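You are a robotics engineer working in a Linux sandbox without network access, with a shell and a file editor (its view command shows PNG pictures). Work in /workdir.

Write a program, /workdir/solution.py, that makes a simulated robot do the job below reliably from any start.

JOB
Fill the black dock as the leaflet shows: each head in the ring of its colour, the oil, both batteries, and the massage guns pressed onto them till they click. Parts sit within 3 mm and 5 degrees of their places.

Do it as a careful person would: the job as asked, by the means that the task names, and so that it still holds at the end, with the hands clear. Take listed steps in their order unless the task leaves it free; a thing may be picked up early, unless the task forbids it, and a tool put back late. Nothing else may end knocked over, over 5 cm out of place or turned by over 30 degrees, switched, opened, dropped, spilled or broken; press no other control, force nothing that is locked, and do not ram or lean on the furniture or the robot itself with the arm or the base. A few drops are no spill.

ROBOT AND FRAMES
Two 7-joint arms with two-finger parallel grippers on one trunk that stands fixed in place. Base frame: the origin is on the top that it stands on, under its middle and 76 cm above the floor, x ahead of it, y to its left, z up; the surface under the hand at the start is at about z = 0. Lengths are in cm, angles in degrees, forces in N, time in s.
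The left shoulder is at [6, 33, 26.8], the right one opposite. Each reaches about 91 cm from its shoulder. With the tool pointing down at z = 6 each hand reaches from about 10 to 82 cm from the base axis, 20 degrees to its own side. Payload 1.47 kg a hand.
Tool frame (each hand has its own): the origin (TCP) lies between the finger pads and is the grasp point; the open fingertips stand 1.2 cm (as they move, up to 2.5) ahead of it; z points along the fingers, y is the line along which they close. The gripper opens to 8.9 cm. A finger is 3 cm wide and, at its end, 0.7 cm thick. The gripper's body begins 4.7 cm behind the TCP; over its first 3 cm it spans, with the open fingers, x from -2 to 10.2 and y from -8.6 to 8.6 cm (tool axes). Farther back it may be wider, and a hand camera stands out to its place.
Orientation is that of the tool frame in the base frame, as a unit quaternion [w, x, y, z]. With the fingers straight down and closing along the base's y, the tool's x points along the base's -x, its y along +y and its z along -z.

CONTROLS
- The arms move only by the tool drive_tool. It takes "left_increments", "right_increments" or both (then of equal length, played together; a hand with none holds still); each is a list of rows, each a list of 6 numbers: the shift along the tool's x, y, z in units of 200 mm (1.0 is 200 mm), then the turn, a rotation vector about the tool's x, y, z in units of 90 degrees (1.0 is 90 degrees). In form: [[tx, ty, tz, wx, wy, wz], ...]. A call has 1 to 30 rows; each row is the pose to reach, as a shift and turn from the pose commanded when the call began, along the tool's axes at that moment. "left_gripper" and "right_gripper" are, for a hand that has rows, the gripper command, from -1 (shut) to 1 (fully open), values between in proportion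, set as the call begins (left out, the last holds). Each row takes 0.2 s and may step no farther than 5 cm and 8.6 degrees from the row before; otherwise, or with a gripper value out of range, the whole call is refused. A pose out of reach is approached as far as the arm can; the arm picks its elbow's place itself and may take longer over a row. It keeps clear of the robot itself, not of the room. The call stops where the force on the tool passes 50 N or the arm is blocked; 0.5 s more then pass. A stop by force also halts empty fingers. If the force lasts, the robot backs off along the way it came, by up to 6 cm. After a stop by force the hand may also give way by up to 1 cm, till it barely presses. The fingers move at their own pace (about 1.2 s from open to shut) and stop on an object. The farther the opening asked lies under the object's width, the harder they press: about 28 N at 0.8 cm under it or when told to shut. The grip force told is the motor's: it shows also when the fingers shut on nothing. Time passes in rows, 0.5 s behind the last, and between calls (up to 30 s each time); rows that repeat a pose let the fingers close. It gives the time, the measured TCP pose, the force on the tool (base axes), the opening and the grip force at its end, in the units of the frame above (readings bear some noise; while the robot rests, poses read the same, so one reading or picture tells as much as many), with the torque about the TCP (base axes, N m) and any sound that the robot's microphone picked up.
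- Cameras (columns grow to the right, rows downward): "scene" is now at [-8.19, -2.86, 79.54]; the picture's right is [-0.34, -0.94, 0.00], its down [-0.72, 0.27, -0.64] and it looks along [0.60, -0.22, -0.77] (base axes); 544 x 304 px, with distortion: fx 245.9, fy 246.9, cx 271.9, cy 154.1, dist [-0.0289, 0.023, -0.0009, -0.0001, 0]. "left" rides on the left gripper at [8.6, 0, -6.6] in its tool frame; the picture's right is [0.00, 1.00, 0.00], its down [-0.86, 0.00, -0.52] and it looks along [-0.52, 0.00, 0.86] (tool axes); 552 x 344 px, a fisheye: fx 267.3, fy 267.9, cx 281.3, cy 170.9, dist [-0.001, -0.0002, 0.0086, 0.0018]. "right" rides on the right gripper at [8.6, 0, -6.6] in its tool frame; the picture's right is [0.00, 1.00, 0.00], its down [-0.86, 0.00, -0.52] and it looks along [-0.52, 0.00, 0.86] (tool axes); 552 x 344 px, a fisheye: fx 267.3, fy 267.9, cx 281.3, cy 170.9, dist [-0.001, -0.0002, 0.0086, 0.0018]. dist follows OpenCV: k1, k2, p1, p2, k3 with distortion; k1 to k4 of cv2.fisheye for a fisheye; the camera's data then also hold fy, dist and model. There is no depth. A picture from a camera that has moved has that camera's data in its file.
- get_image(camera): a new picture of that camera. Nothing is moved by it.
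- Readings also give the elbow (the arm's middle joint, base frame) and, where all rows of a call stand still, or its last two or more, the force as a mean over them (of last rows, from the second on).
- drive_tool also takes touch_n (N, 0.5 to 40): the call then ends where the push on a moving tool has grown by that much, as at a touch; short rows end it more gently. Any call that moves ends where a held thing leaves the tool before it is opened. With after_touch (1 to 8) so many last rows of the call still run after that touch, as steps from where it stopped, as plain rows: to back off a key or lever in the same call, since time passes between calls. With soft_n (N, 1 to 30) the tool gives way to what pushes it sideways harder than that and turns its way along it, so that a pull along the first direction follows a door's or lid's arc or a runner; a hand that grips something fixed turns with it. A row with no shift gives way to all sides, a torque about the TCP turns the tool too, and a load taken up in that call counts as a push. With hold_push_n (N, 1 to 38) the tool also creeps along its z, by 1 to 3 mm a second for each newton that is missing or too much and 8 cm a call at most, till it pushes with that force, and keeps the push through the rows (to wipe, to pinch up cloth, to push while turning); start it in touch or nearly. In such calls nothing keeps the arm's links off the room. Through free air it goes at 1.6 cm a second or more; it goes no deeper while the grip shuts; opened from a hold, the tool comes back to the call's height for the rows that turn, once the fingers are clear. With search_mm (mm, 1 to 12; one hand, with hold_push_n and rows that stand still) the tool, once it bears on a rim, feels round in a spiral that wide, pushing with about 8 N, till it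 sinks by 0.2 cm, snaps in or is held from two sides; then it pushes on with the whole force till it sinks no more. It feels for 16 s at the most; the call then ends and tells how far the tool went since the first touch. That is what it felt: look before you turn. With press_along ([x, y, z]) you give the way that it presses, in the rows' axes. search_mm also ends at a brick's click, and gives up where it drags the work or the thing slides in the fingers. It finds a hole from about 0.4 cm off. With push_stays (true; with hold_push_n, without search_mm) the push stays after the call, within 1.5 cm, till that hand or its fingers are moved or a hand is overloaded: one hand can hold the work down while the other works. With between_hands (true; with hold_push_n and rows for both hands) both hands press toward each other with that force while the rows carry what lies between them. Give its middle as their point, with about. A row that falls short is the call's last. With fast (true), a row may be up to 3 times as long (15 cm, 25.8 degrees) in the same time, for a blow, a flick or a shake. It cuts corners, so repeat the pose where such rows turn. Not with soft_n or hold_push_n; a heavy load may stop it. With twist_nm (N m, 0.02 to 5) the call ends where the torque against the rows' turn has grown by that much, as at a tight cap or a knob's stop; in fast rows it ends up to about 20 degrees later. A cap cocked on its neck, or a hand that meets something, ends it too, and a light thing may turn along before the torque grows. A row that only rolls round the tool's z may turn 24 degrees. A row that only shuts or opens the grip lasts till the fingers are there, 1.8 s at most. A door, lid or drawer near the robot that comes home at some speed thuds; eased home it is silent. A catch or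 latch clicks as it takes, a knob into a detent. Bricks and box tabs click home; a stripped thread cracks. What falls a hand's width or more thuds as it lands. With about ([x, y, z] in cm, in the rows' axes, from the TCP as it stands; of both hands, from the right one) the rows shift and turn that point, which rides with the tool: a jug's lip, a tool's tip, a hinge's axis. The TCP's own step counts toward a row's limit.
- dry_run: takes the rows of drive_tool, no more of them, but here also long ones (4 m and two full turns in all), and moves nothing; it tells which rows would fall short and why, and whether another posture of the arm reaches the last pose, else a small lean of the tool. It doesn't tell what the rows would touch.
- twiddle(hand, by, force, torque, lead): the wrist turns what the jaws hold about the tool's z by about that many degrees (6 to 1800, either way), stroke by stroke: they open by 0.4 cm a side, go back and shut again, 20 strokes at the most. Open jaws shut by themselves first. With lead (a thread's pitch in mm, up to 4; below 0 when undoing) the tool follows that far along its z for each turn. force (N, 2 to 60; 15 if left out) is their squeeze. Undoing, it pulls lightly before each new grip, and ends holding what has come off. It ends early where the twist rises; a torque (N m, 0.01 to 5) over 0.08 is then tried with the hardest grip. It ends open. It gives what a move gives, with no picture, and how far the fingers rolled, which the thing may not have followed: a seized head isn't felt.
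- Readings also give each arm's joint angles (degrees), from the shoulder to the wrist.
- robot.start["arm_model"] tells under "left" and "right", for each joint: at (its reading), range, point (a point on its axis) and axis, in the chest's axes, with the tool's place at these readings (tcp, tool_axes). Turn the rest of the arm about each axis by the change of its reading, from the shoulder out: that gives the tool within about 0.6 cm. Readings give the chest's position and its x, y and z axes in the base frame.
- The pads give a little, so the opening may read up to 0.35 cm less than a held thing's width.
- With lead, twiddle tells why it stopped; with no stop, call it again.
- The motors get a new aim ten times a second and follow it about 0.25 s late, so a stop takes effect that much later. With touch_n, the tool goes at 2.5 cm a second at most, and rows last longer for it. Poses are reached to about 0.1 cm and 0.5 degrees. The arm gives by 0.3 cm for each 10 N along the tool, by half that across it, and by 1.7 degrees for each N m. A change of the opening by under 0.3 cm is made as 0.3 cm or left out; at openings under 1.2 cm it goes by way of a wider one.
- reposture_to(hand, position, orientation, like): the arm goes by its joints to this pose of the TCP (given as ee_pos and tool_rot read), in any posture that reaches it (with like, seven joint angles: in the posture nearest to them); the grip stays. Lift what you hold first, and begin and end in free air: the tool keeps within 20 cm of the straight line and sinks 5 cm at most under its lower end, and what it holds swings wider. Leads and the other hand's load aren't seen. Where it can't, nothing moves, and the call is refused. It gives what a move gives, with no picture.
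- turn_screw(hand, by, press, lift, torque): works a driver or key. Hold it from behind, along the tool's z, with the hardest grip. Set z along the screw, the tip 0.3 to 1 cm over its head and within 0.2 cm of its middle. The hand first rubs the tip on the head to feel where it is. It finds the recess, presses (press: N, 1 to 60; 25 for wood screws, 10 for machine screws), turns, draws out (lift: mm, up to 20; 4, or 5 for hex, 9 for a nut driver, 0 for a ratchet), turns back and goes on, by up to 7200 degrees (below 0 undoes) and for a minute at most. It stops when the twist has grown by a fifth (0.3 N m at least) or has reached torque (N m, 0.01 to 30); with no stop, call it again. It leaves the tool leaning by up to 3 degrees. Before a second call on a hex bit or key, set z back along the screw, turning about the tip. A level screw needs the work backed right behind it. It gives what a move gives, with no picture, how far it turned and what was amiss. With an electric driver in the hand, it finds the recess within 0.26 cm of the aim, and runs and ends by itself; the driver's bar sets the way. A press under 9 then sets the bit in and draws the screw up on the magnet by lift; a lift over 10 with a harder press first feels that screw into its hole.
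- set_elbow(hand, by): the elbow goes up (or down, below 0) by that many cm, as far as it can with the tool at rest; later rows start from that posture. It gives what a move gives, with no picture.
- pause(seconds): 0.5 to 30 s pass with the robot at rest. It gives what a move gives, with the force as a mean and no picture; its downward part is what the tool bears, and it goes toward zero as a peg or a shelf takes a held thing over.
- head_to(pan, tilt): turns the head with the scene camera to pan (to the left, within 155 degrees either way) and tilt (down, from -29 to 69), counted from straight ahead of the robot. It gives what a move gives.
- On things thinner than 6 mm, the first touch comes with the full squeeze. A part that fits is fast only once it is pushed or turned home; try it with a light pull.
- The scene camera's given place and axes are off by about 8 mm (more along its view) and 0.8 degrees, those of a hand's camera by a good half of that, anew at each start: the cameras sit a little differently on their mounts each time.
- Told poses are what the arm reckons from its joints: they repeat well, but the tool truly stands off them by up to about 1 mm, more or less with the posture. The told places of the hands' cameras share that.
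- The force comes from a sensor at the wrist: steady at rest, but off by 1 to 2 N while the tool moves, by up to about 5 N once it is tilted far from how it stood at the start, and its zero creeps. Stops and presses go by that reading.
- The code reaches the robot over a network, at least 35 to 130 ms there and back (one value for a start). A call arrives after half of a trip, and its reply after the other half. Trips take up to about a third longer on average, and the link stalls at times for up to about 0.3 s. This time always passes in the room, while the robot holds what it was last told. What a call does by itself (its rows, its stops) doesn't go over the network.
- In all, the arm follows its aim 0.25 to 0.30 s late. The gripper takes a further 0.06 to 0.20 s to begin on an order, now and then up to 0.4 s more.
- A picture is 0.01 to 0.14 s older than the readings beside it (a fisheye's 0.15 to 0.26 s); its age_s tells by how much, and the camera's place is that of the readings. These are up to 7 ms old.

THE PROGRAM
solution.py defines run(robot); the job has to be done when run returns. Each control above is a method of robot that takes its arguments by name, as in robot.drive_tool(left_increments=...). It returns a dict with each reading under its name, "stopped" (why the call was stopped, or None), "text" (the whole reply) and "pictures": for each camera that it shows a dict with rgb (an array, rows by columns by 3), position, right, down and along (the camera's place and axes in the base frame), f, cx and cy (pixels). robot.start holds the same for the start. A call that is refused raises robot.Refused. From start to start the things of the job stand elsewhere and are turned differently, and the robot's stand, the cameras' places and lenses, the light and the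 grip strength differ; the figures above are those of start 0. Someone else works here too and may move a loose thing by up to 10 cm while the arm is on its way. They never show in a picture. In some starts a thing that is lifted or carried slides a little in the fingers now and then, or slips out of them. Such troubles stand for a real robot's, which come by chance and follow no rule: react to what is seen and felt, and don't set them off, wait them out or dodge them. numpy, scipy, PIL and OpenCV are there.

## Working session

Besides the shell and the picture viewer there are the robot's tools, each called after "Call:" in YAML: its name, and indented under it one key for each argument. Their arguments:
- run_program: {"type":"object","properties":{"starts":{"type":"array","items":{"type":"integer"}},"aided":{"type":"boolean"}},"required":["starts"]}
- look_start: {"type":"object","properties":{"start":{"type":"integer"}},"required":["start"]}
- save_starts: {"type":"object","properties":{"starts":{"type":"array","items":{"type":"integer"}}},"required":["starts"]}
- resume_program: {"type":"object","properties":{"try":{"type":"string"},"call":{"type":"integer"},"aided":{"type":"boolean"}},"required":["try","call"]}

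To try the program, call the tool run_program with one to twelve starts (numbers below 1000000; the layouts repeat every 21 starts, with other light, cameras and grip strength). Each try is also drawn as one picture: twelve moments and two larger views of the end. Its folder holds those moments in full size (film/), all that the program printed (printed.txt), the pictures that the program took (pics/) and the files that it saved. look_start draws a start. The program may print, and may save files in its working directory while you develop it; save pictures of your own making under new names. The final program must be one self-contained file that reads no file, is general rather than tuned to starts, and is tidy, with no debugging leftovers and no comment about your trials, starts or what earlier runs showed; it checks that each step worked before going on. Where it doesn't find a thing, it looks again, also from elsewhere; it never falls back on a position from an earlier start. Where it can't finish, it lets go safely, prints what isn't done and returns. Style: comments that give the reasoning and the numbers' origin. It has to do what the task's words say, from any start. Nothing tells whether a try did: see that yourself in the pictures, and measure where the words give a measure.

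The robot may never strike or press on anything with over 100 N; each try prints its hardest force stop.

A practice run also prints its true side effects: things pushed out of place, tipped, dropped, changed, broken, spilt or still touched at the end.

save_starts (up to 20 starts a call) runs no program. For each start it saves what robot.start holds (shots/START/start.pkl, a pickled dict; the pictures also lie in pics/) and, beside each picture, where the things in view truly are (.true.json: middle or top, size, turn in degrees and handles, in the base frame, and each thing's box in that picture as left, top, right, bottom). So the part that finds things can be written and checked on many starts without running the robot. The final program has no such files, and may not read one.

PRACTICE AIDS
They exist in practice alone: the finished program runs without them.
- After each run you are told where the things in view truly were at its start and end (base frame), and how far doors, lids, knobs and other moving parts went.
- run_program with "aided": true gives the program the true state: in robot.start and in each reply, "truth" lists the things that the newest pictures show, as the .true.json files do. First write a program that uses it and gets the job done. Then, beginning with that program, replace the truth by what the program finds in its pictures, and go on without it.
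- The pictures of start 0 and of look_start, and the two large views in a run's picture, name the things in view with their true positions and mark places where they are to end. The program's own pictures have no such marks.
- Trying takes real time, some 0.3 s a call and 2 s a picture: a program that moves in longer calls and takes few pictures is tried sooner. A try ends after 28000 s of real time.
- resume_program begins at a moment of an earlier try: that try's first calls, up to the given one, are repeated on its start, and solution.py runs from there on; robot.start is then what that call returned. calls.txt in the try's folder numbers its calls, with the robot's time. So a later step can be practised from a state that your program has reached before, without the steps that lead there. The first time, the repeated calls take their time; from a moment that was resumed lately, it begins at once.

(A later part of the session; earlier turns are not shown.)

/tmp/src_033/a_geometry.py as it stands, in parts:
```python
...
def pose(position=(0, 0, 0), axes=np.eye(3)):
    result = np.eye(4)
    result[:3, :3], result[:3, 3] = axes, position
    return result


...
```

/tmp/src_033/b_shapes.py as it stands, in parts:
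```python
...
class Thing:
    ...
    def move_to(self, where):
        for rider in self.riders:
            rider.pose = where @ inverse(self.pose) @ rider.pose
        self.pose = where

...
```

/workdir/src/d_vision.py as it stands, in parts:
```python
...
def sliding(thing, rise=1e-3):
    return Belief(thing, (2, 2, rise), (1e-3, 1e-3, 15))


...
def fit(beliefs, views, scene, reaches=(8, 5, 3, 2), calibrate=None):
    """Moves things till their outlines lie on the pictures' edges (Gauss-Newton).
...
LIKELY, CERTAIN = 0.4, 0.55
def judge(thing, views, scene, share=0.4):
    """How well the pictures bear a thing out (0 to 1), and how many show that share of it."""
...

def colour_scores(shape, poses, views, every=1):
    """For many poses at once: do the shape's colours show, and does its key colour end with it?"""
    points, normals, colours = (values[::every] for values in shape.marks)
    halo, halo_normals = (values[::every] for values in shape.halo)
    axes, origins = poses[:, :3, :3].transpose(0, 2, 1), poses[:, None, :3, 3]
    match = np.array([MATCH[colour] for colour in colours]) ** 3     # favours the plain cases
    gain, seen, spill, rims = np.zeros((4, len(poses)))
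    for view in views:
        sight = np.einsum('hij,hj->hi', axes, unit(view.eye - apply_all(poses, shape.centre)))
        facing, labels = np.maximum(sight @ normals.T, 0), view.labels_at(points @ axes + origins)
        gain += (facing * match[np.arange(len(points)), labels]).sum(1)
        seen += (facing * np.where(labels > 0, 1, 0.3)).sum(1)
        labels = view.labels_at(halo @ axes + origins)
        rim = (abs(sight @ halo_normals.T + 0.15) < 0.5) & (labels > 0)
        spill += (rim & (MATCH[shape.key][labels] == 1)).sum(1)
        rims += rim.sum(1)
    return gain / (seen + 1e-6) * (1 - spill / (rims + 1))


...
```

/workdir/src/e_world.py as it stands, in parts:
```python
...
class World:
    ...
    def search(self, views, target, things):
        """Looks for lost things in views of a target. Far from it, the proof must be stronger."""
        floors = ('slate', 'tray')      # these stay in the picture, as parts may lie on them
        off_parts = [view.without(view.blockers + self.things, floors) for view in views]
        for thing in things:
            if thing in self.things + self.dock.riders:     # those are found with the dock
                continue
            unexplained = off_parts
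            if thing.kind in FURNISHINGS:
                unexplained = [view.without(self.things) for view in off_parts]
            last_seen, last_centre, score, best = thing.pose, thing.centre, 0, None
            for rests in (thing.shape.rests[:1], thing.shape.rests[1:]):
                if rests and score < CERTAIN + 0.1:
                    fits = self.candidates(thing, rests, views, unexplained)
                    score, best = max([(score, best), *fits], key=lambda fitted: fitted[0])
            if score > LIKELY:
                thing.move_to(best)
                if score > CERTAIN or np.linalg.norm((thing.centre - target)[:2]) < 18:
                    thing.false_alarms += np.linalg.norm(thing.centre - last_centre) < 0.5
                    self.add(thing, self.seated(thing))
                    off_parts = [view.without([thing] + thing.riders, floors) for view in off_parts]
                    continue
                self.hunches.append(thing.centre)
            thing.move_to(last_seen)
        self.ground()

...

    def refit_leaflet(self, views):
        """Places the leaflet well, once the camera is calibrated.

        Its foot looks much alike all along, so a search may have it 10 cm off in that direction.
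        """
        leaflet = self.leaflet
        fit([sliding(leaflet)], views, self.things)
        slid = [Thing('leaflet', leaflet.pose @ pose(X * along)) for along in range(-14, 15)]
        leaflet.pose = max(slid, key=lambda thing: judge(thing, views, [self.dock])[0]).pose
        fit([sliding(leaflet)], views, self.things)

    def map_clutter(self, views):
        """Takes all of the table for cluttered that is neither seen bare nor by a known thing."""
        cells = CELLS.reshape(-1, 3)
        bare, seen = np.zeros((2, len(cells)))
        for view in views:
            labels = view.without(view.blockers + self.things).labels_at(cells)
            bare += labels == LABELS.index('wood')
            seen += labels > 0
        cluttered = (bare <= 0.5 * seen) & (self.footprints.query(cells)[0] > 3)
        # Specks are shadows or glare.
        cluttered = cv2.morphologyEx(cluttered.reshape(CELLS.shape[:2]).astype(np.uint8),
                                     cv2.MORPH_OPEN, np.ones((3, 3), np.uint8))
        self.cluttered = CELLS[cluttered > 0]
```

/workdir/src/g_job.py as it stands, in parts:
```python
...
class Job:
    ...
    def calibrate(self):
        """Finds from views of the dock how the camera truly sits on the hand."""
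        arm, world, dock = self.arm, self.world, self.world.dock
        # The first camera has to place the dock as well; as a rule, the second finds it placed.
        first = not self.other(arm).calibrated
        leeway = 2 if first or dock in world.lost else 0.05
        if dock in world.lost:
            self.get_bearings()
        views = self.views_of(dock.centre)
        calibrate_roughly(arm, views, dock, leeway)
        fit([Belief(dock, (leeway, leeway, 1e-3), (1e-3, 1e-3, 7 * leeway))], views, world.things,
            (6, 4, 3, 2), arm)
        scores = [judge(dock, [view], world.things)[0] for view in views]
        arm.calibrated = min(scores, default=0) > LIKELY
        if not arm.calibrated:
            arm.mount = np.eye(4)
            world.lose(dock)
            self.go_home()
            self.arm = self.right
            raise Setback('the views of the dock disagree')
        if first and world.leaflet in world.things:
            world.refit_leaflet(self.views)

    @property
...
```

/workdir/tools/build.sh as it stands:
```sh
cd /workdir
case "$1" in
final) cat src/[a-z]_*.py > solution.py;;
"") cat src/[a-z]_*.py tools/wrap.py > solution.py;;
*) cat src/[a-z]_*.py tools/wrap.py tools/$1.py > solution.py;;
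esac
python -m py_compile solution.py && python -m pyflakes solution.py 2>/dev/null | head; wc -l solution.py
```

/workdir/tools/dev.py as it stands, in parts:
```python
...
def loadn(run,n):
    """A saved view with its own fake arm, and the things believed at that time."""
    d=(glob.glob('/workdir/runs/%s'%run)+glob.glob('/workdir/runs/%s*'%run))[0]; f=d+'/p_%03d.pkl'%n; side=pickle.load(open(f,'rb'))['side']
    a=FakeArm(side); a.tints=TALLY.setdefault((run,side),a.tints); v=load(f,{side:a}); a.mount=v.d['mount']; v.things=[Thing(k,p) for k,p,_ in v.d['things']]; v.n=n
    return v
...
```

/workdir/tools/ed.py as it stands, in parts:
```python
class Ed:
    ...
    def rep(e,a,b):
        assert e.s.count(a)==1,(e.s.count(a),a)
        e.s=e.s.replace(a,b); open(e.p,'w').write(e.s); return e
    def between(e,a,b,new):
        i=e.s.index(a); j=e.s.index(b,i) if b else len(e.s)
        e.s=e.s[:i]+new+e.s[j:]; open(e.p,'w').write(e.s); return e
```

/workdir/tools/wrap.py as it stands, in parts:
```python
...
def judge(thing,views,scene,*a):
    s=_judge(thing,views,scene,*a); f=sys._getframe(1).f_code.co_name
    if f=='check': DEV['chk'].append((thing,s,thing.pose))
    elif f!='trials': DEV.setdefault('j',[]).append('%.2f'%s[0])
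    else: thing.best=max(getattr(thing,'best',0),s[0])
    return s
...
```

View /workdir/v/a.png

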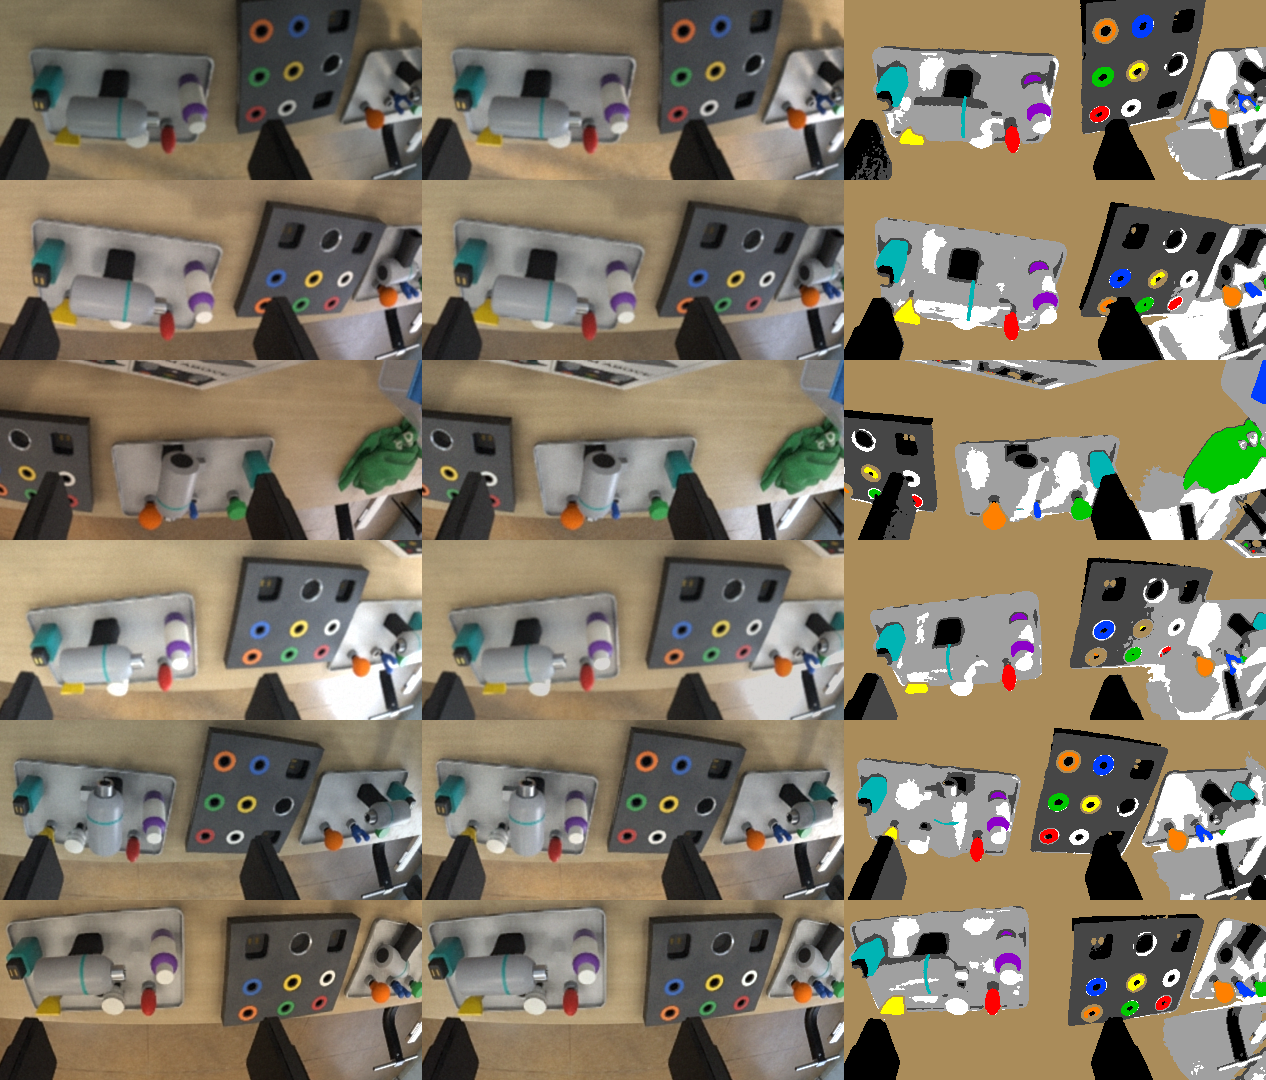

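```bash
cd /workdir; sed -i "s/elif f!='trials'/elif f=='<lambda>': pass\n    elif f!='candidates'/" tools/wrap.py; sh tools/build.sh; cp -r src /tmp/src_034; cat tools/lg.sh
```

```text
2151 solution.py
sed -e 's/drive_tool STOP stopped in row \([0-9]*\).*HEARD/stop r\1/' -e 's/ t[0-9]* r[0-9]*\]/]/' "$1" | grep -v "stop r.* None" | grep -v "\] \(put\|fetch\|recover\) " | cut -c1-${2:-260}
```

Call:
run_program:
  starts: [1013,2044,2037,2063,2004,2060]
  aided: true

```text
start 1013: the program ran to its end; ended at 690 s after 315 calls; force stops 0; side effects: none; picture: runs/039_start1013/film.png
truly, at the start (base frame, cm): massage gun dock middle [59.1, -26.5, 1.4], turned 85.0 degrees; ball massage head middle [68.1, -4.4, 3.9], turned 93.0 degrees; flat massage head middle [67.2, 11.6, 3.0], turned 93.0 degrees; bullet massage head middle [65.0, -47.2, 3.8], turned 98.0 degrees; fork massage head middle [65.9, 1.8, 3.6], turned -100.0 degrees; wedge massage head middle [67.1, -63.0, 3.6], turned 98.0 degrees; cushion massage head middle [66.0, -55.1, 3.5], turned 98.0 degrees; massage oil bottle middle [56.0, -45.7, 5.4], turned 98.0 degrees; gun battery middle [58.8, -66.6, 4.1], turned 98.0 degrees; gun battery middle [58.3, 13.5, 4.1], turned 93.0 degrees; massage gun middle [57.4, -56.1, 6.0], turned -172.0 degrees; massage gun middle [57.2, -0.9, 6.0], turned 85.0 degrees; massage gun dock leaflet middle [31.3, -15.3, 13.3], turned 77.0 degrees; left massage gun parts tray middle [61.4, -55.7, 1.0], turned 98.0 degrees; right massage gun parts tray middle [62.9, 3.3, 1.0], turned 93.0 degrees; tee shirt middle [16.4, -56.0, 2.2], its own corners (two of the hem, then the upper outer ends) [[-9.1, -44.6, 0.3], [-9.0, -60.9, 0.9],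 [25.4, -65.5, 3.5], [26.5, -45.3, 4.6]], the middle of its top edge [38.5, -56.4, 0.8], 34% lying open
truly, at the end (base frame, cm): massage gun dock middle [59.1, -26.5, 1.4], turned 85.0 degrees; ball massage head middle [65.7, -34.6, 4.3], turned 69.0 degrees; flat massage head middle [66.3, -27.1, 3.4], turned 63.0 degrees; bullet massage head middle [67.0, -19.7, 4.2], turned 120.0 degrees; fork massage head middle [59.9, -34.1, 4.0], turned 86.0 degrees; wedge massage head middle [60.5, -26.6, 4.0], turned 85.0 degrees; cushion massage head middle [61.2, -19.1, 3.9], turned 123.0 degrees; massage oil bottle middle [53.2, -26.0, 5.8], turned 143.0 degrees; gun battery middle [53.9, -18.5, 4.5], turned -95.0 degrees; gun battery middle [52.5, -33.5, 4.5], turned 85.0 degrees; massage gun middle [53.0, -33.5, 11.9], turned 85.0 degrees; massage gun middle [54.4, -18.5, 11.9], turned 84.0 degrees; table box left latch middle [36.3, 32.7, 11.9], turned to 148.0 degrees (shut 0.0, open 150.0); storage box middle [36.0, 50.0, 8.0], turned 91.0 degrees; green t-shirt middle [58.7, 48.0, 3.0], its own corners (two of the hem, then the upper outer ends) [[66.4, 45.9, 0.2], [59.8, 50.9, 0.5], [59.9, 56.6, 0.1], [64.2, 39.1, 0.1]], the middle of its top edge [48.8, 50.5, 0.9], 18% lying open; table box right latch middle [35.7, 67.3, 11.9], turned to 148.0 degrees (shut 0.0, open 150.0)
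truly, parts that move: table box left latch turns from 0 (shut) to 150 (open) degrees: 148 at the start, 148 to 148 on the way, 148 at the end; table box right latch turns from 0 (shut) to 150 (open) degrees: 148 at the start, 148 to 148 on the way, 148 at the end
The dock is filled and both guns have clicked.
[c315 t690 r701] end

start 2044: the program ran to its end; ended at 751 s after 323 calls; force stops 0; side effects: none; picture: runs/039_start2044/film.png
truly, at the start (base frame, cm): massage gun dock middle [56.1, -19.4, 1.4], turned 90.0 degrees; ball massage head middle [66.7, -0.3, 3.9], turned 90.0 degrees; flat massage head middle [66.7, 15.7, 3.0], turned 90.0 degrees; bullet massage head middle [65.9, -42.0, 3.8], turned 98.0 degrees; fork massage head middle [67.1, 10.0, 3.6], turned 9.0 degrees; wedge massage head middle [68.0, -57.9, 3.6], turned 98.0 degrees; cushion massage head middle [67.0, -50.0, 3.5], turned 98.0 degrees; massage oil bottle middle [57.0, -40.6, 5.4], turned 98.0 degrees; gun battery middle [59.7, -61.4, 4.1], turned 98.0 degrees; gun battery middle [58.0, 18.1, 4.1], turned 90.0 degrees; massage gun middle [58.4, -51.0, 6.0], turned -172.0 degrees; massage gun middle [58.0, 7.6, 6.0], turned 0.0 degrees; table box left latch middle [36.3, 37.7, 11.9], turned to 148.0 degrees (shut 0.0, open 150.0); storage box middle [36.0, 55.0, 8.0], turned 91.0 degrees; table box right latch middle [35.7, 72.3, 11.9], turned to 148.0 degrees (shut 0.0, open 150.0); green t-shirt middle [58.7, 53.0, 3.0], its own corners (two of the hem, then the upper outer ends) [[66.4, 50.9, 0.2], [59.8, 55.9, 0.5], [59.9, 61.6, 0.1], [64.2, 44.1, 0.1]], the middle of its top edge [48.8, 55.5, 0.9], 18% lying open
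truly, at the end (base frame, cm): massage gun dock middle [56.1, -19.4, 1.4], turned 90.0 degrees; ball massage head middle [63.3, -26.9, 4.3], turned 76.0 degrees; flat massage head middle [63.2, -19.5, 3.4], turned 150.0 degrees; bullet massage head middle [63.3, -12.0, 4.2], turned 123.0 degrees; fork massage head middle [57.4, -26.9, 4.0], turned 90.0 degrees; wedge massage head middle [57.5, -19.4, 4.0], turned 90.0 degrees; cushion massage head middle [57.5, -11.9, 3.9], turned 139.0 degrees; massage oil bottle middle [50.1, -19.4, 5.8], turned 157.0 degrees; gun battery middle [50.0, -11.9, 4.5], turned -90.0 degrees; gun battery middle [50.1, -26.9, 4.5], turned 90.0 degrees; massage gun middle [50.6, -26.9, 11.9], turned 89.0 degrees; massage gun middle [50.5, -11.9, 11.9], turned 90.0 degrees; table box left latch middle [36.3, 37.7, 11.9], turned to 148.0 degrees (shut 0.0, open 150.0); storage box middle [36.0, 55.0, 8.0], turned 91.0 degrees; green t-shirt middle [58.7, 53.0, 3.0], its own corners (two of the hem, then the upper outer ends) [[66.4, 50.9, 0.2], [59.8, 55.9, 0.5], [59.9, 61.6, 0.1], [64.2, 44.1, 0.1]], the middle of its top edge [48.8, 55.5, 0.9], 18% lying open; left massage gun parts tray middle [62.3, -50.6, 1.0], turned 98.0 degrees
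truly, parts that move: table box left latch turns from 0 (shut) to 150 (open) degrees: 148 at the start, 148 to 148 on the way, 148 at the end; table box right latch turns from 0 (shut) to 150 (open) degrees: 148 at the start, 148 to 148 on the way, 148 at the end
The dock is filled and both guns have clicked.
[c323 t751 r725] end

start 2037: the program ran to its end; ended at 746 s after 328 calls; force stops 0; side effects: none; picture: runs/039_start2037/film.png
truly, at the start (base frame, cm): massage gun dock middle [51.3, -27.1, 1.4], turned 10.0 degrees; ball massage head middle [62.0, -4.9, 3.9], turned 94.0 degrees; flat massage head middle [60.8, 11.1, 3.0], turned 94.0 degrees; bullet massage head middle [63.5, -47.4, 3.8], turned 87.0 degrees; fork massage head middle [58.8, 2.9, 3.6], turned 142.0 degrees; wedge massage head middle [62.8, -63.4, 3.6], turned 87.0 degrees; cushion massage head middle [61.7, -52.3, 3.5], turned 107.0 degrees; massage oil bottle middle [54.9, -44.4, 5.4], turned 87.0 degrees; gun battery middle [54.0, -65.4, 4.1], turned 87.0 degrees; gun battery middle [52.0, 12.9, 4.1], turned 94.0 degrees; massage gun middle [54.4, -54.9, 6.0], turned 177.0 degrees; massage gun middle [52.7, 2.4, 6.0], turned 4.0 degrees; left massage gun parts tray middle [58.4, -55.2, 1.0], turned 87.0 degrees; massage gun dock leaflet middle [24.0, -11.8, 13.3], turned 96.0 degrees; right massage gun parts tray middle [56.7, 2.8, 1.0], turned 94.0 degrees; tee shirt middle [11.4, -56.0, 2.2], its own corners (two of the hem, then the upper outer ends) [[-14.1, -44.6, 0.3], [-14.0, -60.9, 0.9], [20.4, -65.5, 3.5], [21.5, -45.3, 4.6]], the middle of its top edge [33.5, -56.4, 0.8], 34% lying open
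truly, at the end (base frame, cm): massage gun dock middle [51.4, -27.1, 1.4], turned 10.0 degrees; ball massage head middle [45.2, -35.4, 4.3], turned 26.0 degrees; flat massage head middle [52.6, -34.2, 3.4], turned 22.0 degrees; bullet massage head middle [60.0, -33.0, 4.2], turned 61.0 degrees; fork massage head middle [44.3, -29.8, 4.0], turned 11.0 degrees; wedge massage head middle [51.6, -28.5, 4.0], turned 9.0 degrees; cushion massage head middle [59.0, -27.2, 3.9], turned 82.0 degrees; massage oil bottle middle [50.4, -21.1, 5.8], turned 142.0 degrees; gun battery middle [57.8, -20.0, 4.5], turned -170.0 degrees; gun battery middle [43.0, -22.5, 4.5], turned 10.0 degrees; massage gun middle [43.1, -23.0, 11.9], turned 10.0 degrees; massage gun middle [57.8, -20.5, 11.9], turned 10.0 degrees; table box left latch middle [31.3, 32.7, 11.9], turned to 148.0 degrees (shut 0.0, open 150.0); storage box middle [31.0, 50.0, 8.0], turned 91.0 degrees; green t-shirt middle [53.7, 48.0, 3.0], its own corners (two of the hem, then the upper outer ends) [[61.4, 45.9, 0.2], [54.8, 50.9, 0.5], [54.9, 56.6, 0.1], [59.2, 39.1, 0.1]], the middle of its top edge [43.8, 50.5, 0.9], 18% lying open; left massage gun parts tray middle [58.4, -55.2, 1.0], turned 87.0 degrees
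truly, parts that move: table box left latch turns from 0 (shut) to 150 (open) degrees: 148 at the start, 148 to 148 on the way, 148 at the end
Looking again: stopped in row 10 (right hand): the held thing left the tool; the commanded pose is now the measured one
The dock is filled and both guns have clicked.
[c328 t746 r733] end

start 2063: the program ran to its end; ended at 799 s after 371 calls; force stops 0; side effects: none; picture: runs/039_start2063/film.png
truly, at the start (base frame, cm): massage gun dock middle [59.1, -26.5, 1.4], turned 85.0 degrees; ball massage head middle [68.1, -4.4, 3.9], turned 93.0 degrees; flat massage head middle [67.2, 11.6, 3.0], turned 93.0 degrees; bullet massage head middle [65.0, -47.2, 3.8], turned 98.0 degrees; fork massage head middle [65.9, 1.8, 3.6], turned -100.0 degrees; wedge massage head middle [67.1, -63.0, 3.6], turned 98.0 degrees; cushion massage head middle [66.0, -55.1, 3.5], turned 98.0 degrees; massage oil bottle middle [56.0, -45.7, 5.4], turned 98.0 degrees; gun battery middle [58.8, -66.6, 4.1], turned 98.0 degrees; gun battery middle [58.3, 13.5, 4.1], turned 93.0 degrees; massage gun middle [57.4, -56.1, 6.0], turned -172.0 degrees; massage gun middle [57.2, -0.9, 6.0], turned 85.0 degrees; massage gun dock leaflet middle [31.3, -15.3, 13.3], turned 77.0 degrees; right massage gun parts tray middle [62.9, 3.3, 1.0], turned 93.0 degrees; left massage gun parts tray middle [61.4, -55.7, 1.0], turned 98.0 degrees; table box left latch middle [36.3, 32.7, 11.9], turned to 148.0 degrees (shut 0.0, open 150.0)
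truly, at the end (base frame, cm): massage gun dock middle [59.1, -26.5, 1.4], turned 85.0 degrees; ball massage head middle [65.6, -34.6, 4.3], turned 71.0 degrees; flat massage head middle [66.4, -27.1, 3.4], turned 18.0 degrees; bullet massage head middle [67.0, -19.7, 4.2], turned 115.0 degrees; fork massage head middle [59.9, -34.0, 4.0], turned 83.0 degrees; wedge massage head middle [60.6, -26.7, 4.0], turned 85.0 degrees; cushion massage head middle [61.3, -19.1, 3.9], turned 129.0 degrees; massage oil bottle middle [53.2, -25.9, 5.8], turned 148.0 degrees; gun battery middle [53.8, -18.4, 4.5], turned -95.0 degrees; gun battery middle [52.5, -33.4, 4.5], turned 85.0 degrees; massage gun middle [53.0, -33.4, 11.9], turned 85.0 degrees; massage gun middle [54.3, -18.5, 11.9], turned 85.0 degrees; table box left latch middle [36.3, 32.7, 11.9], turned to 148.0 degrees (shut 0.0, open 150.0); storage box middle [36.0, 50.0, 8.0], turned 91.0 degrees; green t-shirt middle [58.7, 48.0, 3.0], its own corners (two of the hem, then the upper outer ends) [[66.4, 45.9, 0.2], [59.8, 50.9, 0.5], [59.9, 56.6, 0.1], [64.2, 39.1, 0.1]], the middle of its top edge [48.8, 50.5, 0.9], 18% lying open; left massage gun parts tray middle [61.4, -55.7, 1.0], turned 97.0 degrees
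truly, parts that move: table box left latch turns from 0 (shut) to 150 (open) degrees: 148 at the start, 148 to 148 on the way, 148 at the end; table box right latch turns from 0 (shut) to 150 (open) degrees: 148 at the start, 148 to 148 on the way, 148 at the end
The dock is filled and both guns have clicked.
[c371 t799 r768] end

start 2004: the program ran to its end; ended at 696 s after 312 calls; force stops 0; side effects: none; picture: runs/039_start2004/film.png
truly, at the start (base frame, cm): massage gun dock middle [60.3, -19.5, 1.4], turned -5.0 degrees; ball massage head middle [66.7, -0.3, 3.9], turned 90.0 degrees; flat massage head middle [66.7, 15.7, 3.0], turned 90.0 degrees; bullet massage head middle [66.7, -41.7, 3.8], turned 90.0 degrees; fork massage head middle [64.0, 6.4, 3.6], turned -129.0 degrees; wedge massage head middle [66.7, -57.7, 3.6], turned 90.0 degrees; cushion massage head middle [66.7, -49.7, 3.5], turned 90.0 degrees; massage oil bottle middle [58.0, -39.1, 5.4], turned 90.0 degrees; gun battery middle [58.0, -60.1, 4.1], turned 90.0 degrees; gun battery middle [58.0, 18.1, 4.1], turned 90.0 degrees; massage gun middle [58.0, -49.6, 6.0], turned 180.0 degrees; massage gun middle [58.0, 7.6, 6.0], turned 0.0 degrees; massage gun dock leaflet middle [28.3, -9.0, 13.3], turned 81.0 degrees; right massage gun parts tray middle [62.0, 7.7, 1.0], turned 90.0 degrees; left massage gun parts tray middle [62.0, -49.7, 1.0], turned 90.0 degrees; table box left latch middle [36.3, 37.7, 11.9], turned to 148.0 degrees (shut 0.0, open 150.0)
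truly, at the end (base frame, cm): massage gun dock middle [60.3, -19.5, 1.4], turned -5.0 degrees; ball massage head middle [52.2, -25.9, 4.3], turned 96.0 degrees; flat massage head middle [59.7, -26.6, 3.4], turned -6.0 degrees; bullet massage head middle [67.1, -27.3, 4.2], turned 135.0 degrees; fork massage head middle [52.7, -20.2, 4.0], turned -5.0 degrees; wedge massage head middle [60.2, -20.9, 4.0], turned 175.0 degrees; cushion massage head middle [67.7, -21.5, 3.9], turned 114.0 degrees; massage oil bottle middle [60.9, -13.5, 5.8], turned 158.0 degrees; gun battery middle [68.4, -14.2, 4.5], turned 175.0 degrees; gun battery middle [53.3, -12.9, 4.5], turned -5.0 degrees; massage gun middle [68.3, -14.7, 11.9], turned -5.0 degrees; massage gun middle [53.3, -13.4, 11.9], turned -5.0 degrees; table box left latch middle [36.3, 37.7, 11.9], turned to 148.0 degrees (shut 0.0, open 150.0); storage box middle [36.0, 55.0, 8.0], turned 91.0 degrees; green t-shirt middle [58.7, 53.0, 3.0], its own corners (two of the hem, then the upper outer ends) [[66.4, 50.9, 0.2], [59.8, 55.9, 0.5], [59.9, 61.6, 0.1], [64.2, 44.1, 0.1]], the middle of its top edge [48.8, 55.5, 0.9], 18% lying open; left massage gun parts tray middle [62.0, -49.7, 1.0], turned 90.0 degrees
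truly, parts that move: table box left latch turns from 0 (shut) to 150 (open) degrees: 148 at the start, 148 to 148 on the way, 148 at the end
The dock is filled and both guns have clicked.
[c312 t696 r691] end

start 2060: the program ran to its end; ended at 935 s after 432 calls; force stops 0; side effects: none; picture: runs/039_start2060/film.png
truly, at the start (base frame, cm): massage gun dock middle [59.1, -20.3, 1.4], turned 86.0 degrees; ball massage head middle [64.7, 0.2, 3.9], turned 92.0 degrees; flat massage head middle [64.2, 16.2, 3.0], turned 92.0 degrees; bullet massage head middle [67.7, -44.6, 3.8], turned 81.0 degrees; fork massage head middle [64.5, 8.2, 3.6], turned 92.0 degrees; wedge massage head middle [65.1, -60.4, 3.6], turned 81.0 degrees; cushion massage head middle [64.7, -51.5, 3.5], turned 58.0 degrees; massage oil bottle middle [59.5, -40.6, 5.4], turned 81.0 degrees; gun battery middle [56.1, -61.3, 4.1], turned 81.0 degrees; gun battery middle [55.4, 18.3, 4.1], turned 92.0 degrees; massage gun middle [57.8, -51.0, 6.0], turned 171.0 degrees; massage gun middle [56.8, 2.7, 3.0], turned 4.0 degrees; right massage gun parts tray middle [59.8, 8.0, 1.0], turned 92.0 degrees; left massage gun parts tray middle [61.8, -51.7, 1.0], turned 81.0 degrees; massage gun dock leaflet middle [25.2, -14.5, 13.3], turned 88.0 degrees; tee shirt middle [16.4, -51.0, 2.2], its own corners (two of the hem, then the upper outer ends) [[-9.1, -39.6, 0.3], [-9.0, -55.9, 0.9], [25.4, -60.5, 3.5], [26.5, -40.3, 4.6]], the middle of its top edge [38.5, -51.4, 0.8], 34% lying open
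truly, at the end (base frame, cm): massage gun dock middle [59.1, -20.3, 1.4], turned 86.0 degrees; ball massage head middle [65.7, -28.3, 4.3], turned 100.0 degrees; flat massage head middle [66.2, -20.8, 3.4], turned 29.0 degrees; bullet massage head middle [66.9, -13.4, 4.2], turned 104.0 degrees; fork massage head middle [59.9, -27.7, 4.0], turned 87.0 degrees; wedge massage head middle [60.5, -20.4, 4.0], turned 86.0 degrees; cushion massage head middle [61.1, -12.9, 3.9], turned 95.0 degrees; massage oil bottle middle [53.1, -19.8, 5.8], turned 49.0 degrees; gun battery middle [53.7, -12.4, 4.5], turned -94.0 degrees; gun battery middle [52.6, -27.2, 4.5], turned 85.0 degrees; massage gun middle [53.1, -27.3, 11.9], turned 86.0 degrees; massage gun middle [54.2, -12.4, 11.9], turned 86.0 degrees; table box left latch middle [36.3, 37.7, 11.9], turned to 148.0 degrees (shut 0.0, open 150.0); storage box middle [36.0, 55.0, 8.0], turned 91.0 degrees; green t-shirt middle [58.7, 53.0, 3.0], its own corners (two of the hem, then the upper outer ends) [[66.4, 50.9, 0.2], [59.8, 55.9, 0.5], [59.9, 61.6, 0.1], [64.2, 44.1, 0.1]], the middle of its top edge [48.8, 55.5, 0.9], 18% lying open; left massage gun parts tray middle [61.7, -51.7, 1.0], turned 81.0 degrees
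truly, parts that move: table box left latch turns from 0 (shut) to 150 (open) degrees: 148 at the start, 148 to 148 on the way, 148 at the end
Looking again: stopped in row 6 (right hand): the held thing left the tool; the commanded pose is now the measured one
Looking again: no way to press a gun
The dock is filled and both guns have clicked.
[c432 t934 r900] end
```

```bash
cd /workdir; for d in runs/039_start*; do echo == $d; grep -E "mount|found leaflet|LOST|Looking|SPOT|SEARCH|\] survey|search \[" $d/log.txt | sed -e 's/ t[0-9]* r[0-9]*\]/]/' | awk '{ if (match($0,/LOST/)) print $1, "check", substr($0,RSTART,70); else print substr($0,1,170)}'; done
```

```text
== runs/039_start1013
[c7]  search [1] [ 56 -25   0] not:  hunches []
[c10]  search [2] [ 32 -12   5] not:  hunches []
      found leaflet 0.88 [ 33.16 -16.09  13.25] yaw 77 tilt 0 err[ 1.86 -0.79 -0.05] y-0 t0/0 
[c20]  mount [-0.16  0.1  -1.65] [-0.01 -0.19 -0.08] ['0.84', '0.84', '0.88', '0.81', '0.83', '0.87', '0.79'] err[ 0.02 -0.04  0.02] y-1 t0/0
[c20] survey r 
[c30]  search [6, 7, 8] [ 60 -50   3] not: battery 0.33 gun 0.52 ball 0.57 flat 0.05 fork 0.13 tray 0.24 hunches []
[c39]  search [9, 10, 11] [60  4  3] not:  hunches []
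[c83]  mount [ 0.31 -0.13  0.75] [-0.07  0.25  0.5 ] ['0.67', '0.77'] err[ 0.05 -0.09  0.02] y-0 t0/0
[c95] lower l fork [42.  12.   5.5] y120 l0 c1.60 SPOT q[ 31.   2.  -1. 139.  -0.  38. -30.]
== runs/039_start2004
[c7]  search [1] [ 56 -25   0] not:  hunches []
[c10]  search [2] [ 32 -12   5] not:  hunches []
      found leaflet 0.90 [30.35 -9.17 13.25] yaw 82 tilt 0 err[ 2.05 -0.17 -0.05] y1 t0/0 
[c20]  mount [0.01 0.07 1.66] [0.13 0.04 0.17] ['0.88', '0.82', '0.89', '0.80', '0.82', '0.89', '0.80'] err[-0.01  0.04  0.02] y-0 t0/0
[c21] survey r 
[c32]  search [6, 7, 8] [ 60 -50   3] not: battery 0.00 gun 0.26 ball 0.38 flat 0.00 fork 0.00 tray 0.27 hunches []
[c41]  search [9, 10, 11] [60  4  3] not:  hunches []
[c92] lower r gun [ 46.4 -35.9   8.2] y-180 l0 c1.60 SPOT q[ -8.  -3.   4. 139.   0.  44.  -5.]
== runs/039_start2037
[c7]  search [1] [ 56 -25   0] not:  hunches []
[c10]  search [2] [ 32 -12   5] not:  hunches []
      found leaflet 0.84 [ 26.   -11.36  13.25] yaw 96 tilt 0 err[ 2.    0.44 -0.05] y0 t0/0 
[c20]  mount [ 0.25 -0.07  0.68] [ 0.06 -0.11 -0.13] ['0.76', '0.83', '0.87', '0.75', '0.83', '0.85', '0.75'] err[ 0.04 -0.01  0.02] y-1 t0/0
[c20] survey r 
[c30]  search [6, 7, 8] [ 60 -50   3] not: battery 0.36 gun 0.27 ball 0.56 flat 0.00 fork 0.00 tray 0.25 hunches []
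[c39]  search [9, 10, 11] [60  4  3] not:  hunches []
[c91] lower r gun [42.4 -7.6  9.3] y-150 l14 c1.60 SPOT q[ 22.  14.  13. 115.  -2.  66.   6.]
Looking again: stopped in row 10 (right hand): the held thing left the tool; the commanded pose is now the measured one
[c255] survey r 
[c264]  search [57, 58, 59] [42. -8.  3.] not:  hunches []
== runs/039_start2044
[c7]  search [1] [ 56 -25   0] not:  hunches []
[c10]  search [2] [ 32 -12   5] not:  hunches []
      found leaflet 0.88 [ 28.83 -15.39  13.25] yaw 73 tilt 0 err[ 0.43 -1.49 -0.05] y-0 t0/0 
[c20]  mount [ 0.23 -0.65  0.44] [ 0.04 -0.25  0.01] ['0.78', '0.81', '0.86', '0.75', '0.82', '0.87', '0.78'] err[-0.05 -0.06  0.02] y-0 t0/0
[c20] survey r 
[c30]  search [6, 7, 8] [ 60 -50   3] not: battery 0.00 gun 0.08 ball 0.29 flat 0.00 fork 0.32 tray 0.11 hunches []
[c39]  search [9, 10, 11] [60  4  3] not:  hunches []
[c89]  mount [ 0.13 -0.34 -0.66] [ 0.12 -0.11  0.15] ['0.64', '0.70', '0.68', '0.71', '0.84', '0.80'] err[ 0.02 -0.07  0.02] y-0 t0/0
[c101] lower l fork [42.  12.1  6.9] y150 l0 c1.43 SPOT q[ 16.   0.  14. 138.  -0.  41.   0.]
== runs/039_start2060
[c7]  search [1] [ 56 -25   0] not:  hunches []
[c10]  search [2] [ 32 -12   5] not:  hunches []
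      found leaflet 0.89 [ 27.34 -14.89  13.25] yaw 88 tilt 0 err[ 2.14 -0.39 -0.05] y-0 t0/0 
[c20]  mount [-0.2  -0.05  0.35] [-0.09 -0.17  0.05] ['0.80', '0.84', '0.88', '0.80', '0.83', '0.89', '0.80'] err[0.01 0.06 0.02] y-0 t0/0
[c21] survey r 
[c32]  search [6, 7, 8] [ 60 -50   3] not: battery 0.39 battery 0.39 gun 0.15 ball 0.29 flat 0.00 fork 0.10 tray 0.22 hunches []
[c41]  search [9, 10, 11] [60  4  3] not: battery 0.12 hunches []
[c52]  search [12, 13, 14] [ 58 -23   3] not: battery 0.05 hunches []
[c63]  search [15, 16, 17] [ 58 -76   3] not:  hunches []
Looking again: stopped in row 6 (right hand): the held thing left the tool; the commanded pose is now the measured one
[c224] survey r 
[c233]  search [52, 53, 54] [55. 18.  3.] not:  hunches []
[c249]  mount [0.19 0.06 0.57] [-0.06  0.39 -0.11] ['0.49', '0.41', '0.37', '0.87', '0.89', '0.73'] err[-0.03 -0.01  0.02] y-0 t0/0
[c264] lower l battery [41.8 12.1  4.1] y150 l0 c1.60 SPOT q[ 11.   4.  19. 140.  -2.  37.   1.]
[c270] survey l 
[c284]  search [62, 63, 64] [42. 12.  3.] not:  hunches []
[c305] lower r battery [ 45.9 -39.1   5.3] y-90 l45 c0.96 SPOT q[ 15.  10.  -3. 136. -53.  60. -40.]
Looking again: no way to press a gun
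== runs/039_start2063
[c7]  search [1] [ 56 -25   0] not:  hunches []
[c10]  search [2] [ 32 -12   5] not:  hunches []
      found leaflet 0.87 [ 32.43 -16.46  13.25] yaw 77 tilt 0 err[ 1.13 -1.16 -0.05] y-0 t0/0 
[c20]  mount [-0.09 -0.02  0.43] [0.01 0.22 0.04] ['0.82', '0.83', '0.88', '0.80', '0.87', '0.90', '0.80'] err[ 0.05 -0.02  0.02] y-0 t0/0
[c20] survey r 
[c30]  search [6, 7, 8] [ 60 -50   3] not: battery 0.30 gun 0.35 ball 0.28 flat 0.08 fork 0.10 tray 0.15 hunches []
[c39]  search [9, 10, 11] [60  4  3] not:  hunches []
[c84]  mount [-0.41 -0.08 -1.14] [ 0.1  -0.25 -0.27] ['0.63', '0.72'] err[ 0.07 -0.04  0.02] y-1 t0/0
[c96] lower l fork [38.  11.9  5.3] y115 l2 c1.09 SPOT q[  4.  -3.  29. 145.   5.  38. -36.]
[c128] check LOST fork 0.95/1 d0.08 a4.3 err[-0.   -0.06  0.03] y-1 t0/0
[c128] survey r 
[c137]  search [29, 30, 31] [ 60. -34.   3.] not:  hunches []
[c252] check LOST battery 0.33/1 d0.38 a0.2 err[-0.    0.51 -0.49] y0 t0/0
[c252] survey r 
[c261]  search [57, 58, 59] [58. 14.  3.] not:  hunches []
[c301] check LOST tray 0.29/1 d0.08 a0.8 err[ 0.31 -4.69 -0.05] y1 t0/0 | battery 0
[c301] survey r 
[c310]  search [69, 70, 71] [63. -1.  3.] not:  hunches []
[c326]    SEARCH time: 712.8 left_ee_pos: [44.98, 40.01, 35.99] left_tool_rot: [0.0, 1.0, -0.002, -0.002] left_wrist_force: [0.0, 0.0, -0.5] left_mean force: [-0.01, -0.0
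```

```bash
cd /workdir; grep -H "found tray" runs/0[23]*/log.txt | sed 's/runs\///; s/\/log.txt: *found tray//; s/\[ */[/g' | python -c "
import sys,re,numpy as np
L=[]
for l in sys.stdin:
    m=re.search(r'err\[([^\]]*)\]',l)
    if m: L.append((np.hypot(*list(map(float,m.group(1).split()))[:2]),l.strip()[:110]))
L.sort(); print(len(L)); print('\n'.join('%.1f %s'%l for l in L[-14:]))
"; sh tools/lg.sh runs/039_start2063/log.txt 240 | sed -n '/c310\]/,/c345\]/p'; grep SEARCH runs/039_start2063/log.txt | cut -c1-100
```

```text
143
0.3 021_start40 0.83 [61.46  2.02  0.95] yaw 88 tilt 0 err[0.16 -0.28 -0.05] y0 t0/0
1.6 031_start106 0.46 [61.79 -49.49   0.95] yaw 92 tilt 0 err[-0.11  1.61 -0.05] y0 t0/0
2.0 030_start137 0.48 [61.06  8.42  0.95] yaw 92 tilt 0 err[-0.04  2.02 -0.05] y0 t0/0
3.0 028_start90 0.51 [61.82 -46.33   0.95] yaw 89 tilt 0 err[-0.08  2.97 -0.05] y0 t0/0
3.7 020_start32 0.62 [60.92 10.11  0.95] yaw 92 tilt 0 err[-0.18  3.71 -0.05] y-0 t0/0
3.9 030_start139 0.47 [57.48  6.97  0.95] yaw 85 tilt 0 err[0.28  3.87 -0.05] y0 t0/0
4.1 028_start106 0.48 [61.7  -47.04   0.95] yaw 92 tilt 0 err[-0.2   4.06 -0.05] y0 t0/0
4.2 030_start142 0.49 [61.25 14.18  0.95] yaw 87 tilt 0 err[0.35  4.18 -0.05] y-0 t0/0
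4.3 031_start180 0.53 [60.88 -0.86  0.95] yaw 88 tilt 0 err[-0.22 -4.26 -0.05] y-0 t0/0
4.5 027_start89 0.49 [63.07 -1.19  0.95] yaw 93 tilt 0 err[0.17 -4.49 -0.05] y-0 t0/0
4.6 021_start44 0.58 [59.55 12.57  0.95] yaw 92 tilt 0 err[-0.25  4.57 -0.05] y-0 t0/0
5.0 031_start161 0.57 [61.97 -54.67   0.95] yaw 90 tilt 0 err[-0.03 -4.97 -0.05] y-0 t0/0
5.0 039_start2063 0.49 [63.16 -1.74  0.95] yaw 93 tilt 0 err[0.26 -5.04 -0.05] y0 t0/0
5.4 026_start72 0.48 [62.07 -44.32   0.95] yaw 90 tilt 0 err[0.07  5.38 -0.05] y-0 t0/0
[c310]  search [69, 70, 71] [63. -1.  3.] not:  hunches []
      found tray 0.88 [63.06  3.25  0.95] yaw 93 tilt 0 err[ 0.16 -0.05 -0.05] y0 t0/0 
[c310]  check [69, 70, 71] gun 0.88/3 d0.09 a0.2 err[-0.11  0.07 -0.05] y-1 t0/0 | cushion 0.92/2 d0.19 a0.4 err[-0.14 -0.04 -0.09] y-0 t0/0 | tray 0.89/3 d0.01 a0.0 err[ 0.16 -0.04 -0.05] y0 t0/0
[c310] take r gun [56.5 -0.8  8.7] y174 l15 c1.60 q[ 22.  22.  18.  94. -20.  48. -24.]
[c313]  check [72] gun 0.83/1 d0.07 a0.2 err[-0.08  0.01 -0.05] y-0 t0/0 | tray 0.92/1 d0.22 a0.4 
[c315]  feel left 0.00 F [-0.5  0.7  0.3] off [ 0.02 -0.01 -0.  ]
[c319]  hold 73 gun ['0.79', '0.69', '0.22', '0.15', '0.15'] d [ 0.07  0.07 -0.09] rot [ 0. -0.  0.] w4.96 err[ 0.08 -0.06  0.04] y-1 t0/0
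[c322]  hold 74 gun ['0.44', '0.51', '0.25', '0.34', '0.22'] d [0.08 0.05 0.33] rot [ 0. -0.  0.] w4.92 err[ 0.04 -0.36  0.04] y1 t0/5
[c322]  check [74] fork 0.95/1 d0.06 a1.7  | oil 0.90/1 d0.04 a0.6  | battery 0.85/1 d0.05 a0.1 err[ 0.05 -0.02 -0.1 ] y-1 t0/0 | gun 0.98/1 d0.26 a0.5 
[c322] lower r gun [ 53.7 -18.4  14.8] y175 l15 c1.49 q[10. 19.  5. 98.  4. 78. 19.]
[c324]  feel left 2.78 F [-0.4  0.8 -1.9] off [-0.02 -0.01  2.78]
[c325]  feel left 2.82 F [-1.4  0.6 -1.7] off [ 0.03 -0.01  2.82]
[c326]    SEARCH time: 712.8 left_ee_pos: [44.98, 40.01, 35.99] left_tool_rot: [0.0, 1.0, -0.002, -0.002] left_wrist_force: [0.0, 0.0, -0.5] left_mean force: [-0.01, -0.07, -0.52] left_wrist_torque: [-0.02, 0.0, -0.01] left_width: 8.88 left
[c330]  check [75] wedge 0.70/1 d0.08 a0.3  | fork 0.97/1 d0.05 a1.4  | oil 0.85/1 d0.06 a0.4  | gun 0.89/1 d0.19 a0.2  | gun 0.93/1 d0.22 a0.1 err[ 0.01 -0.08  0.03] y-1 t0/0
[c330] press r 9
[c334]  check [76] cushion 0.91/1 d0.08 a0.1  | wedge 0.91/1 d0.05 a0.6  | bullet 0.93/1 d0.05 a0.0  | flat 1.00/1 d0.14 a0.1  | oil 0.96/1 d0.10 a0.1  | gun 0.90/1 d0.28 a0.2 err[-0.11 -0.08  0.05] y-1 t0/0
[c336]  feel left 0.79 F [-0.4  0.8  0.7] off [ 0.01 -0.05  0.79]
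[c337]    press F [-1.3  0.5  4.7] [ 53.99 -18.56  19.98]
[c338]    press F [-1.2  0.1  8.5] [ 53.96 -18.51  19.97]
[c339]    press F [-1.4  0.8 12.2] [ 53.95 -18.58  19.96]
[c340]    press F [-1.4  0.7 16. ] [ 53.94 -18.57  19.96]
[c341]    press F [-1.9  0.1 20. ] [ 54.01 -18.54  19.95]
[c342]    press F [-1.3  0.5 24. ] [ 53.97 -18.59  19.94]
[c343]    press F [-0.9  0.5 26.3] [ 53.95 -18.56  19.93]
[c344]    drive_tool STOP None HEARD snap F [-3.   0.4 30.1] w 0.0 [ 53.88 -18.56  19.84]
[c344]    press F [-3.   0.4 30.1] [ 53.88 -18.56  19.84]
[c345]    press F [-0.6  0.6 -0.3] [ 53.37 -18.78  22.59]
[c326 t713 r697]    SEARCH time: 712.8 left_ee_pos: [44.98, 40.01, 35.99] left_tool_rot: [0.0, 1.0, 
```

```bash
cd /workdir; python - <<'E'
exec(open('/workdir/tools/ed.py').read())
e=Ed('e_world.py')
e.between("    def refit_leaflet(self, views):","    def map_clutter(self, views):","")
e.rep("""                thing.move_to(best)
                if score > CERTAIN""","""                thing.move_to(best)
                if thing.kind in ('tray', 'leaflet'):
                    fit_lengthwise(thing, views, self.things)
                if score > CERTAIN""")
e=Ed('d_vision.py')
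e.rep('''def colour_scores(shape''','''def fit_lengthwise(thing, views, scene):
    """Fits a thing that looks much alike all along its x, and so may be 10 cm off that way."""
    others = [other for other in scene if other is not thing]
    fit([sliding(thing)], views, others)
    slid = [Thing(thing.kind, thing.pose @ pose(X * along)) for along in range(-12, 13)]
    thing.move_to(max(slid, key=lambda double: judge(double, views, others)[0]).pose)
    fit([sliding(thing)], views, others)


def colour_scores(shape''')
e=Ed('g_job.py')
e.rep("""        if first and world.leaflet in world.things:
            world.refit_leaflet(self.views)
""","""        if first and world.leaflet in world.things:     # it was found by the uncalibrated camera
            fit_lengthwise(world.leaflet, self.views, world.things)
""")
E
cat > tools/t_tray.py <<'E'
exec(open('/workdir/tools/dev.py').read())
import re
part=int(sys.argv[1]); R=[]
for d in sorted(glob.glob('/workdir/runs/0[23]*'))[part::2]:
    if not os.path.exists(d+'/log.txt'): continue
    ns=None
    for l in open(d+'/log.txt'):
        m=re.search(r'search \[([\d, ]*)\]',l)
        if m: ns=eval('['+m.group(1)+']')
        if 'found tray' in l and 'err[' in l and os.path.exists(d+'/p_%03d.pkl'%(ns[-1]+1)):
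            c=np.array(re.search(r'\[([^\]]*)\]',l).group(1).split(),float); e=np.array(re.search(r'err\[([^\]]*)\]',l).group(1).split(),float)
            run=os.path.basename(d); vs=[loadn(run,n) for n in ns]; T=loadn(run,ns[-1]+1).things
            tr=[t for t in T if t.kind=='tray' and np.linalg.norm(t.centre-c)<4]
            if not tr: continue
            t0=time.time(); fit_lengthwise(tr[0],vs,T); e2=np.linalg.norm((tr[0].centre-(c-e))[:2]); R.append(e2)
            if e2>0.4 or np.linalg.norm(e)>1: print(run,e,'->',round(e2,2),'%.1fs'%(time.time()-t0))
print(len(R),max(R))
E
export OMP_NUM_THREADS=1 OPENBLAS_NUM_THREADS=1; (timeout 570 python tools/t_tray.py 0 > /tmp/c0.txt 2>&1 & timeout 570 python tools/t_tray.py 1 > /tmp/c1.txt 2>&1; wait); cat /tmp/c0.txt /tmp/c1.txt
```

```text
028_start90 [-0.08  2.97 -0.05] -> 0.2 0.6s
030_start139 [ 0.28  3.87 -0.05] -> 0.17 0.6s
030_start142 [ 0.35  4.18 -0.05] -> 0.2 0.6s
039_start2063 [ 0.26 -5.04 -0.05] -> 0.1 0.6s
70 0.27116913870547826
020_start32 [-0.18  3.71 -0.05] -> 0.17 0.7s
026_start72 [ 0.07  5.38 -0.05] -> 0.16 0.6s
030_start137 [-0.04  2.02 -0.05] -> 0.09 0.6s
031_start106 [-0.11  1.61 -0.05] -> 0.22 0.6s
031_start180 [-0.22 -4.26 -0.05] -> 0.16 0.6s
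69 0.318713390077355
```

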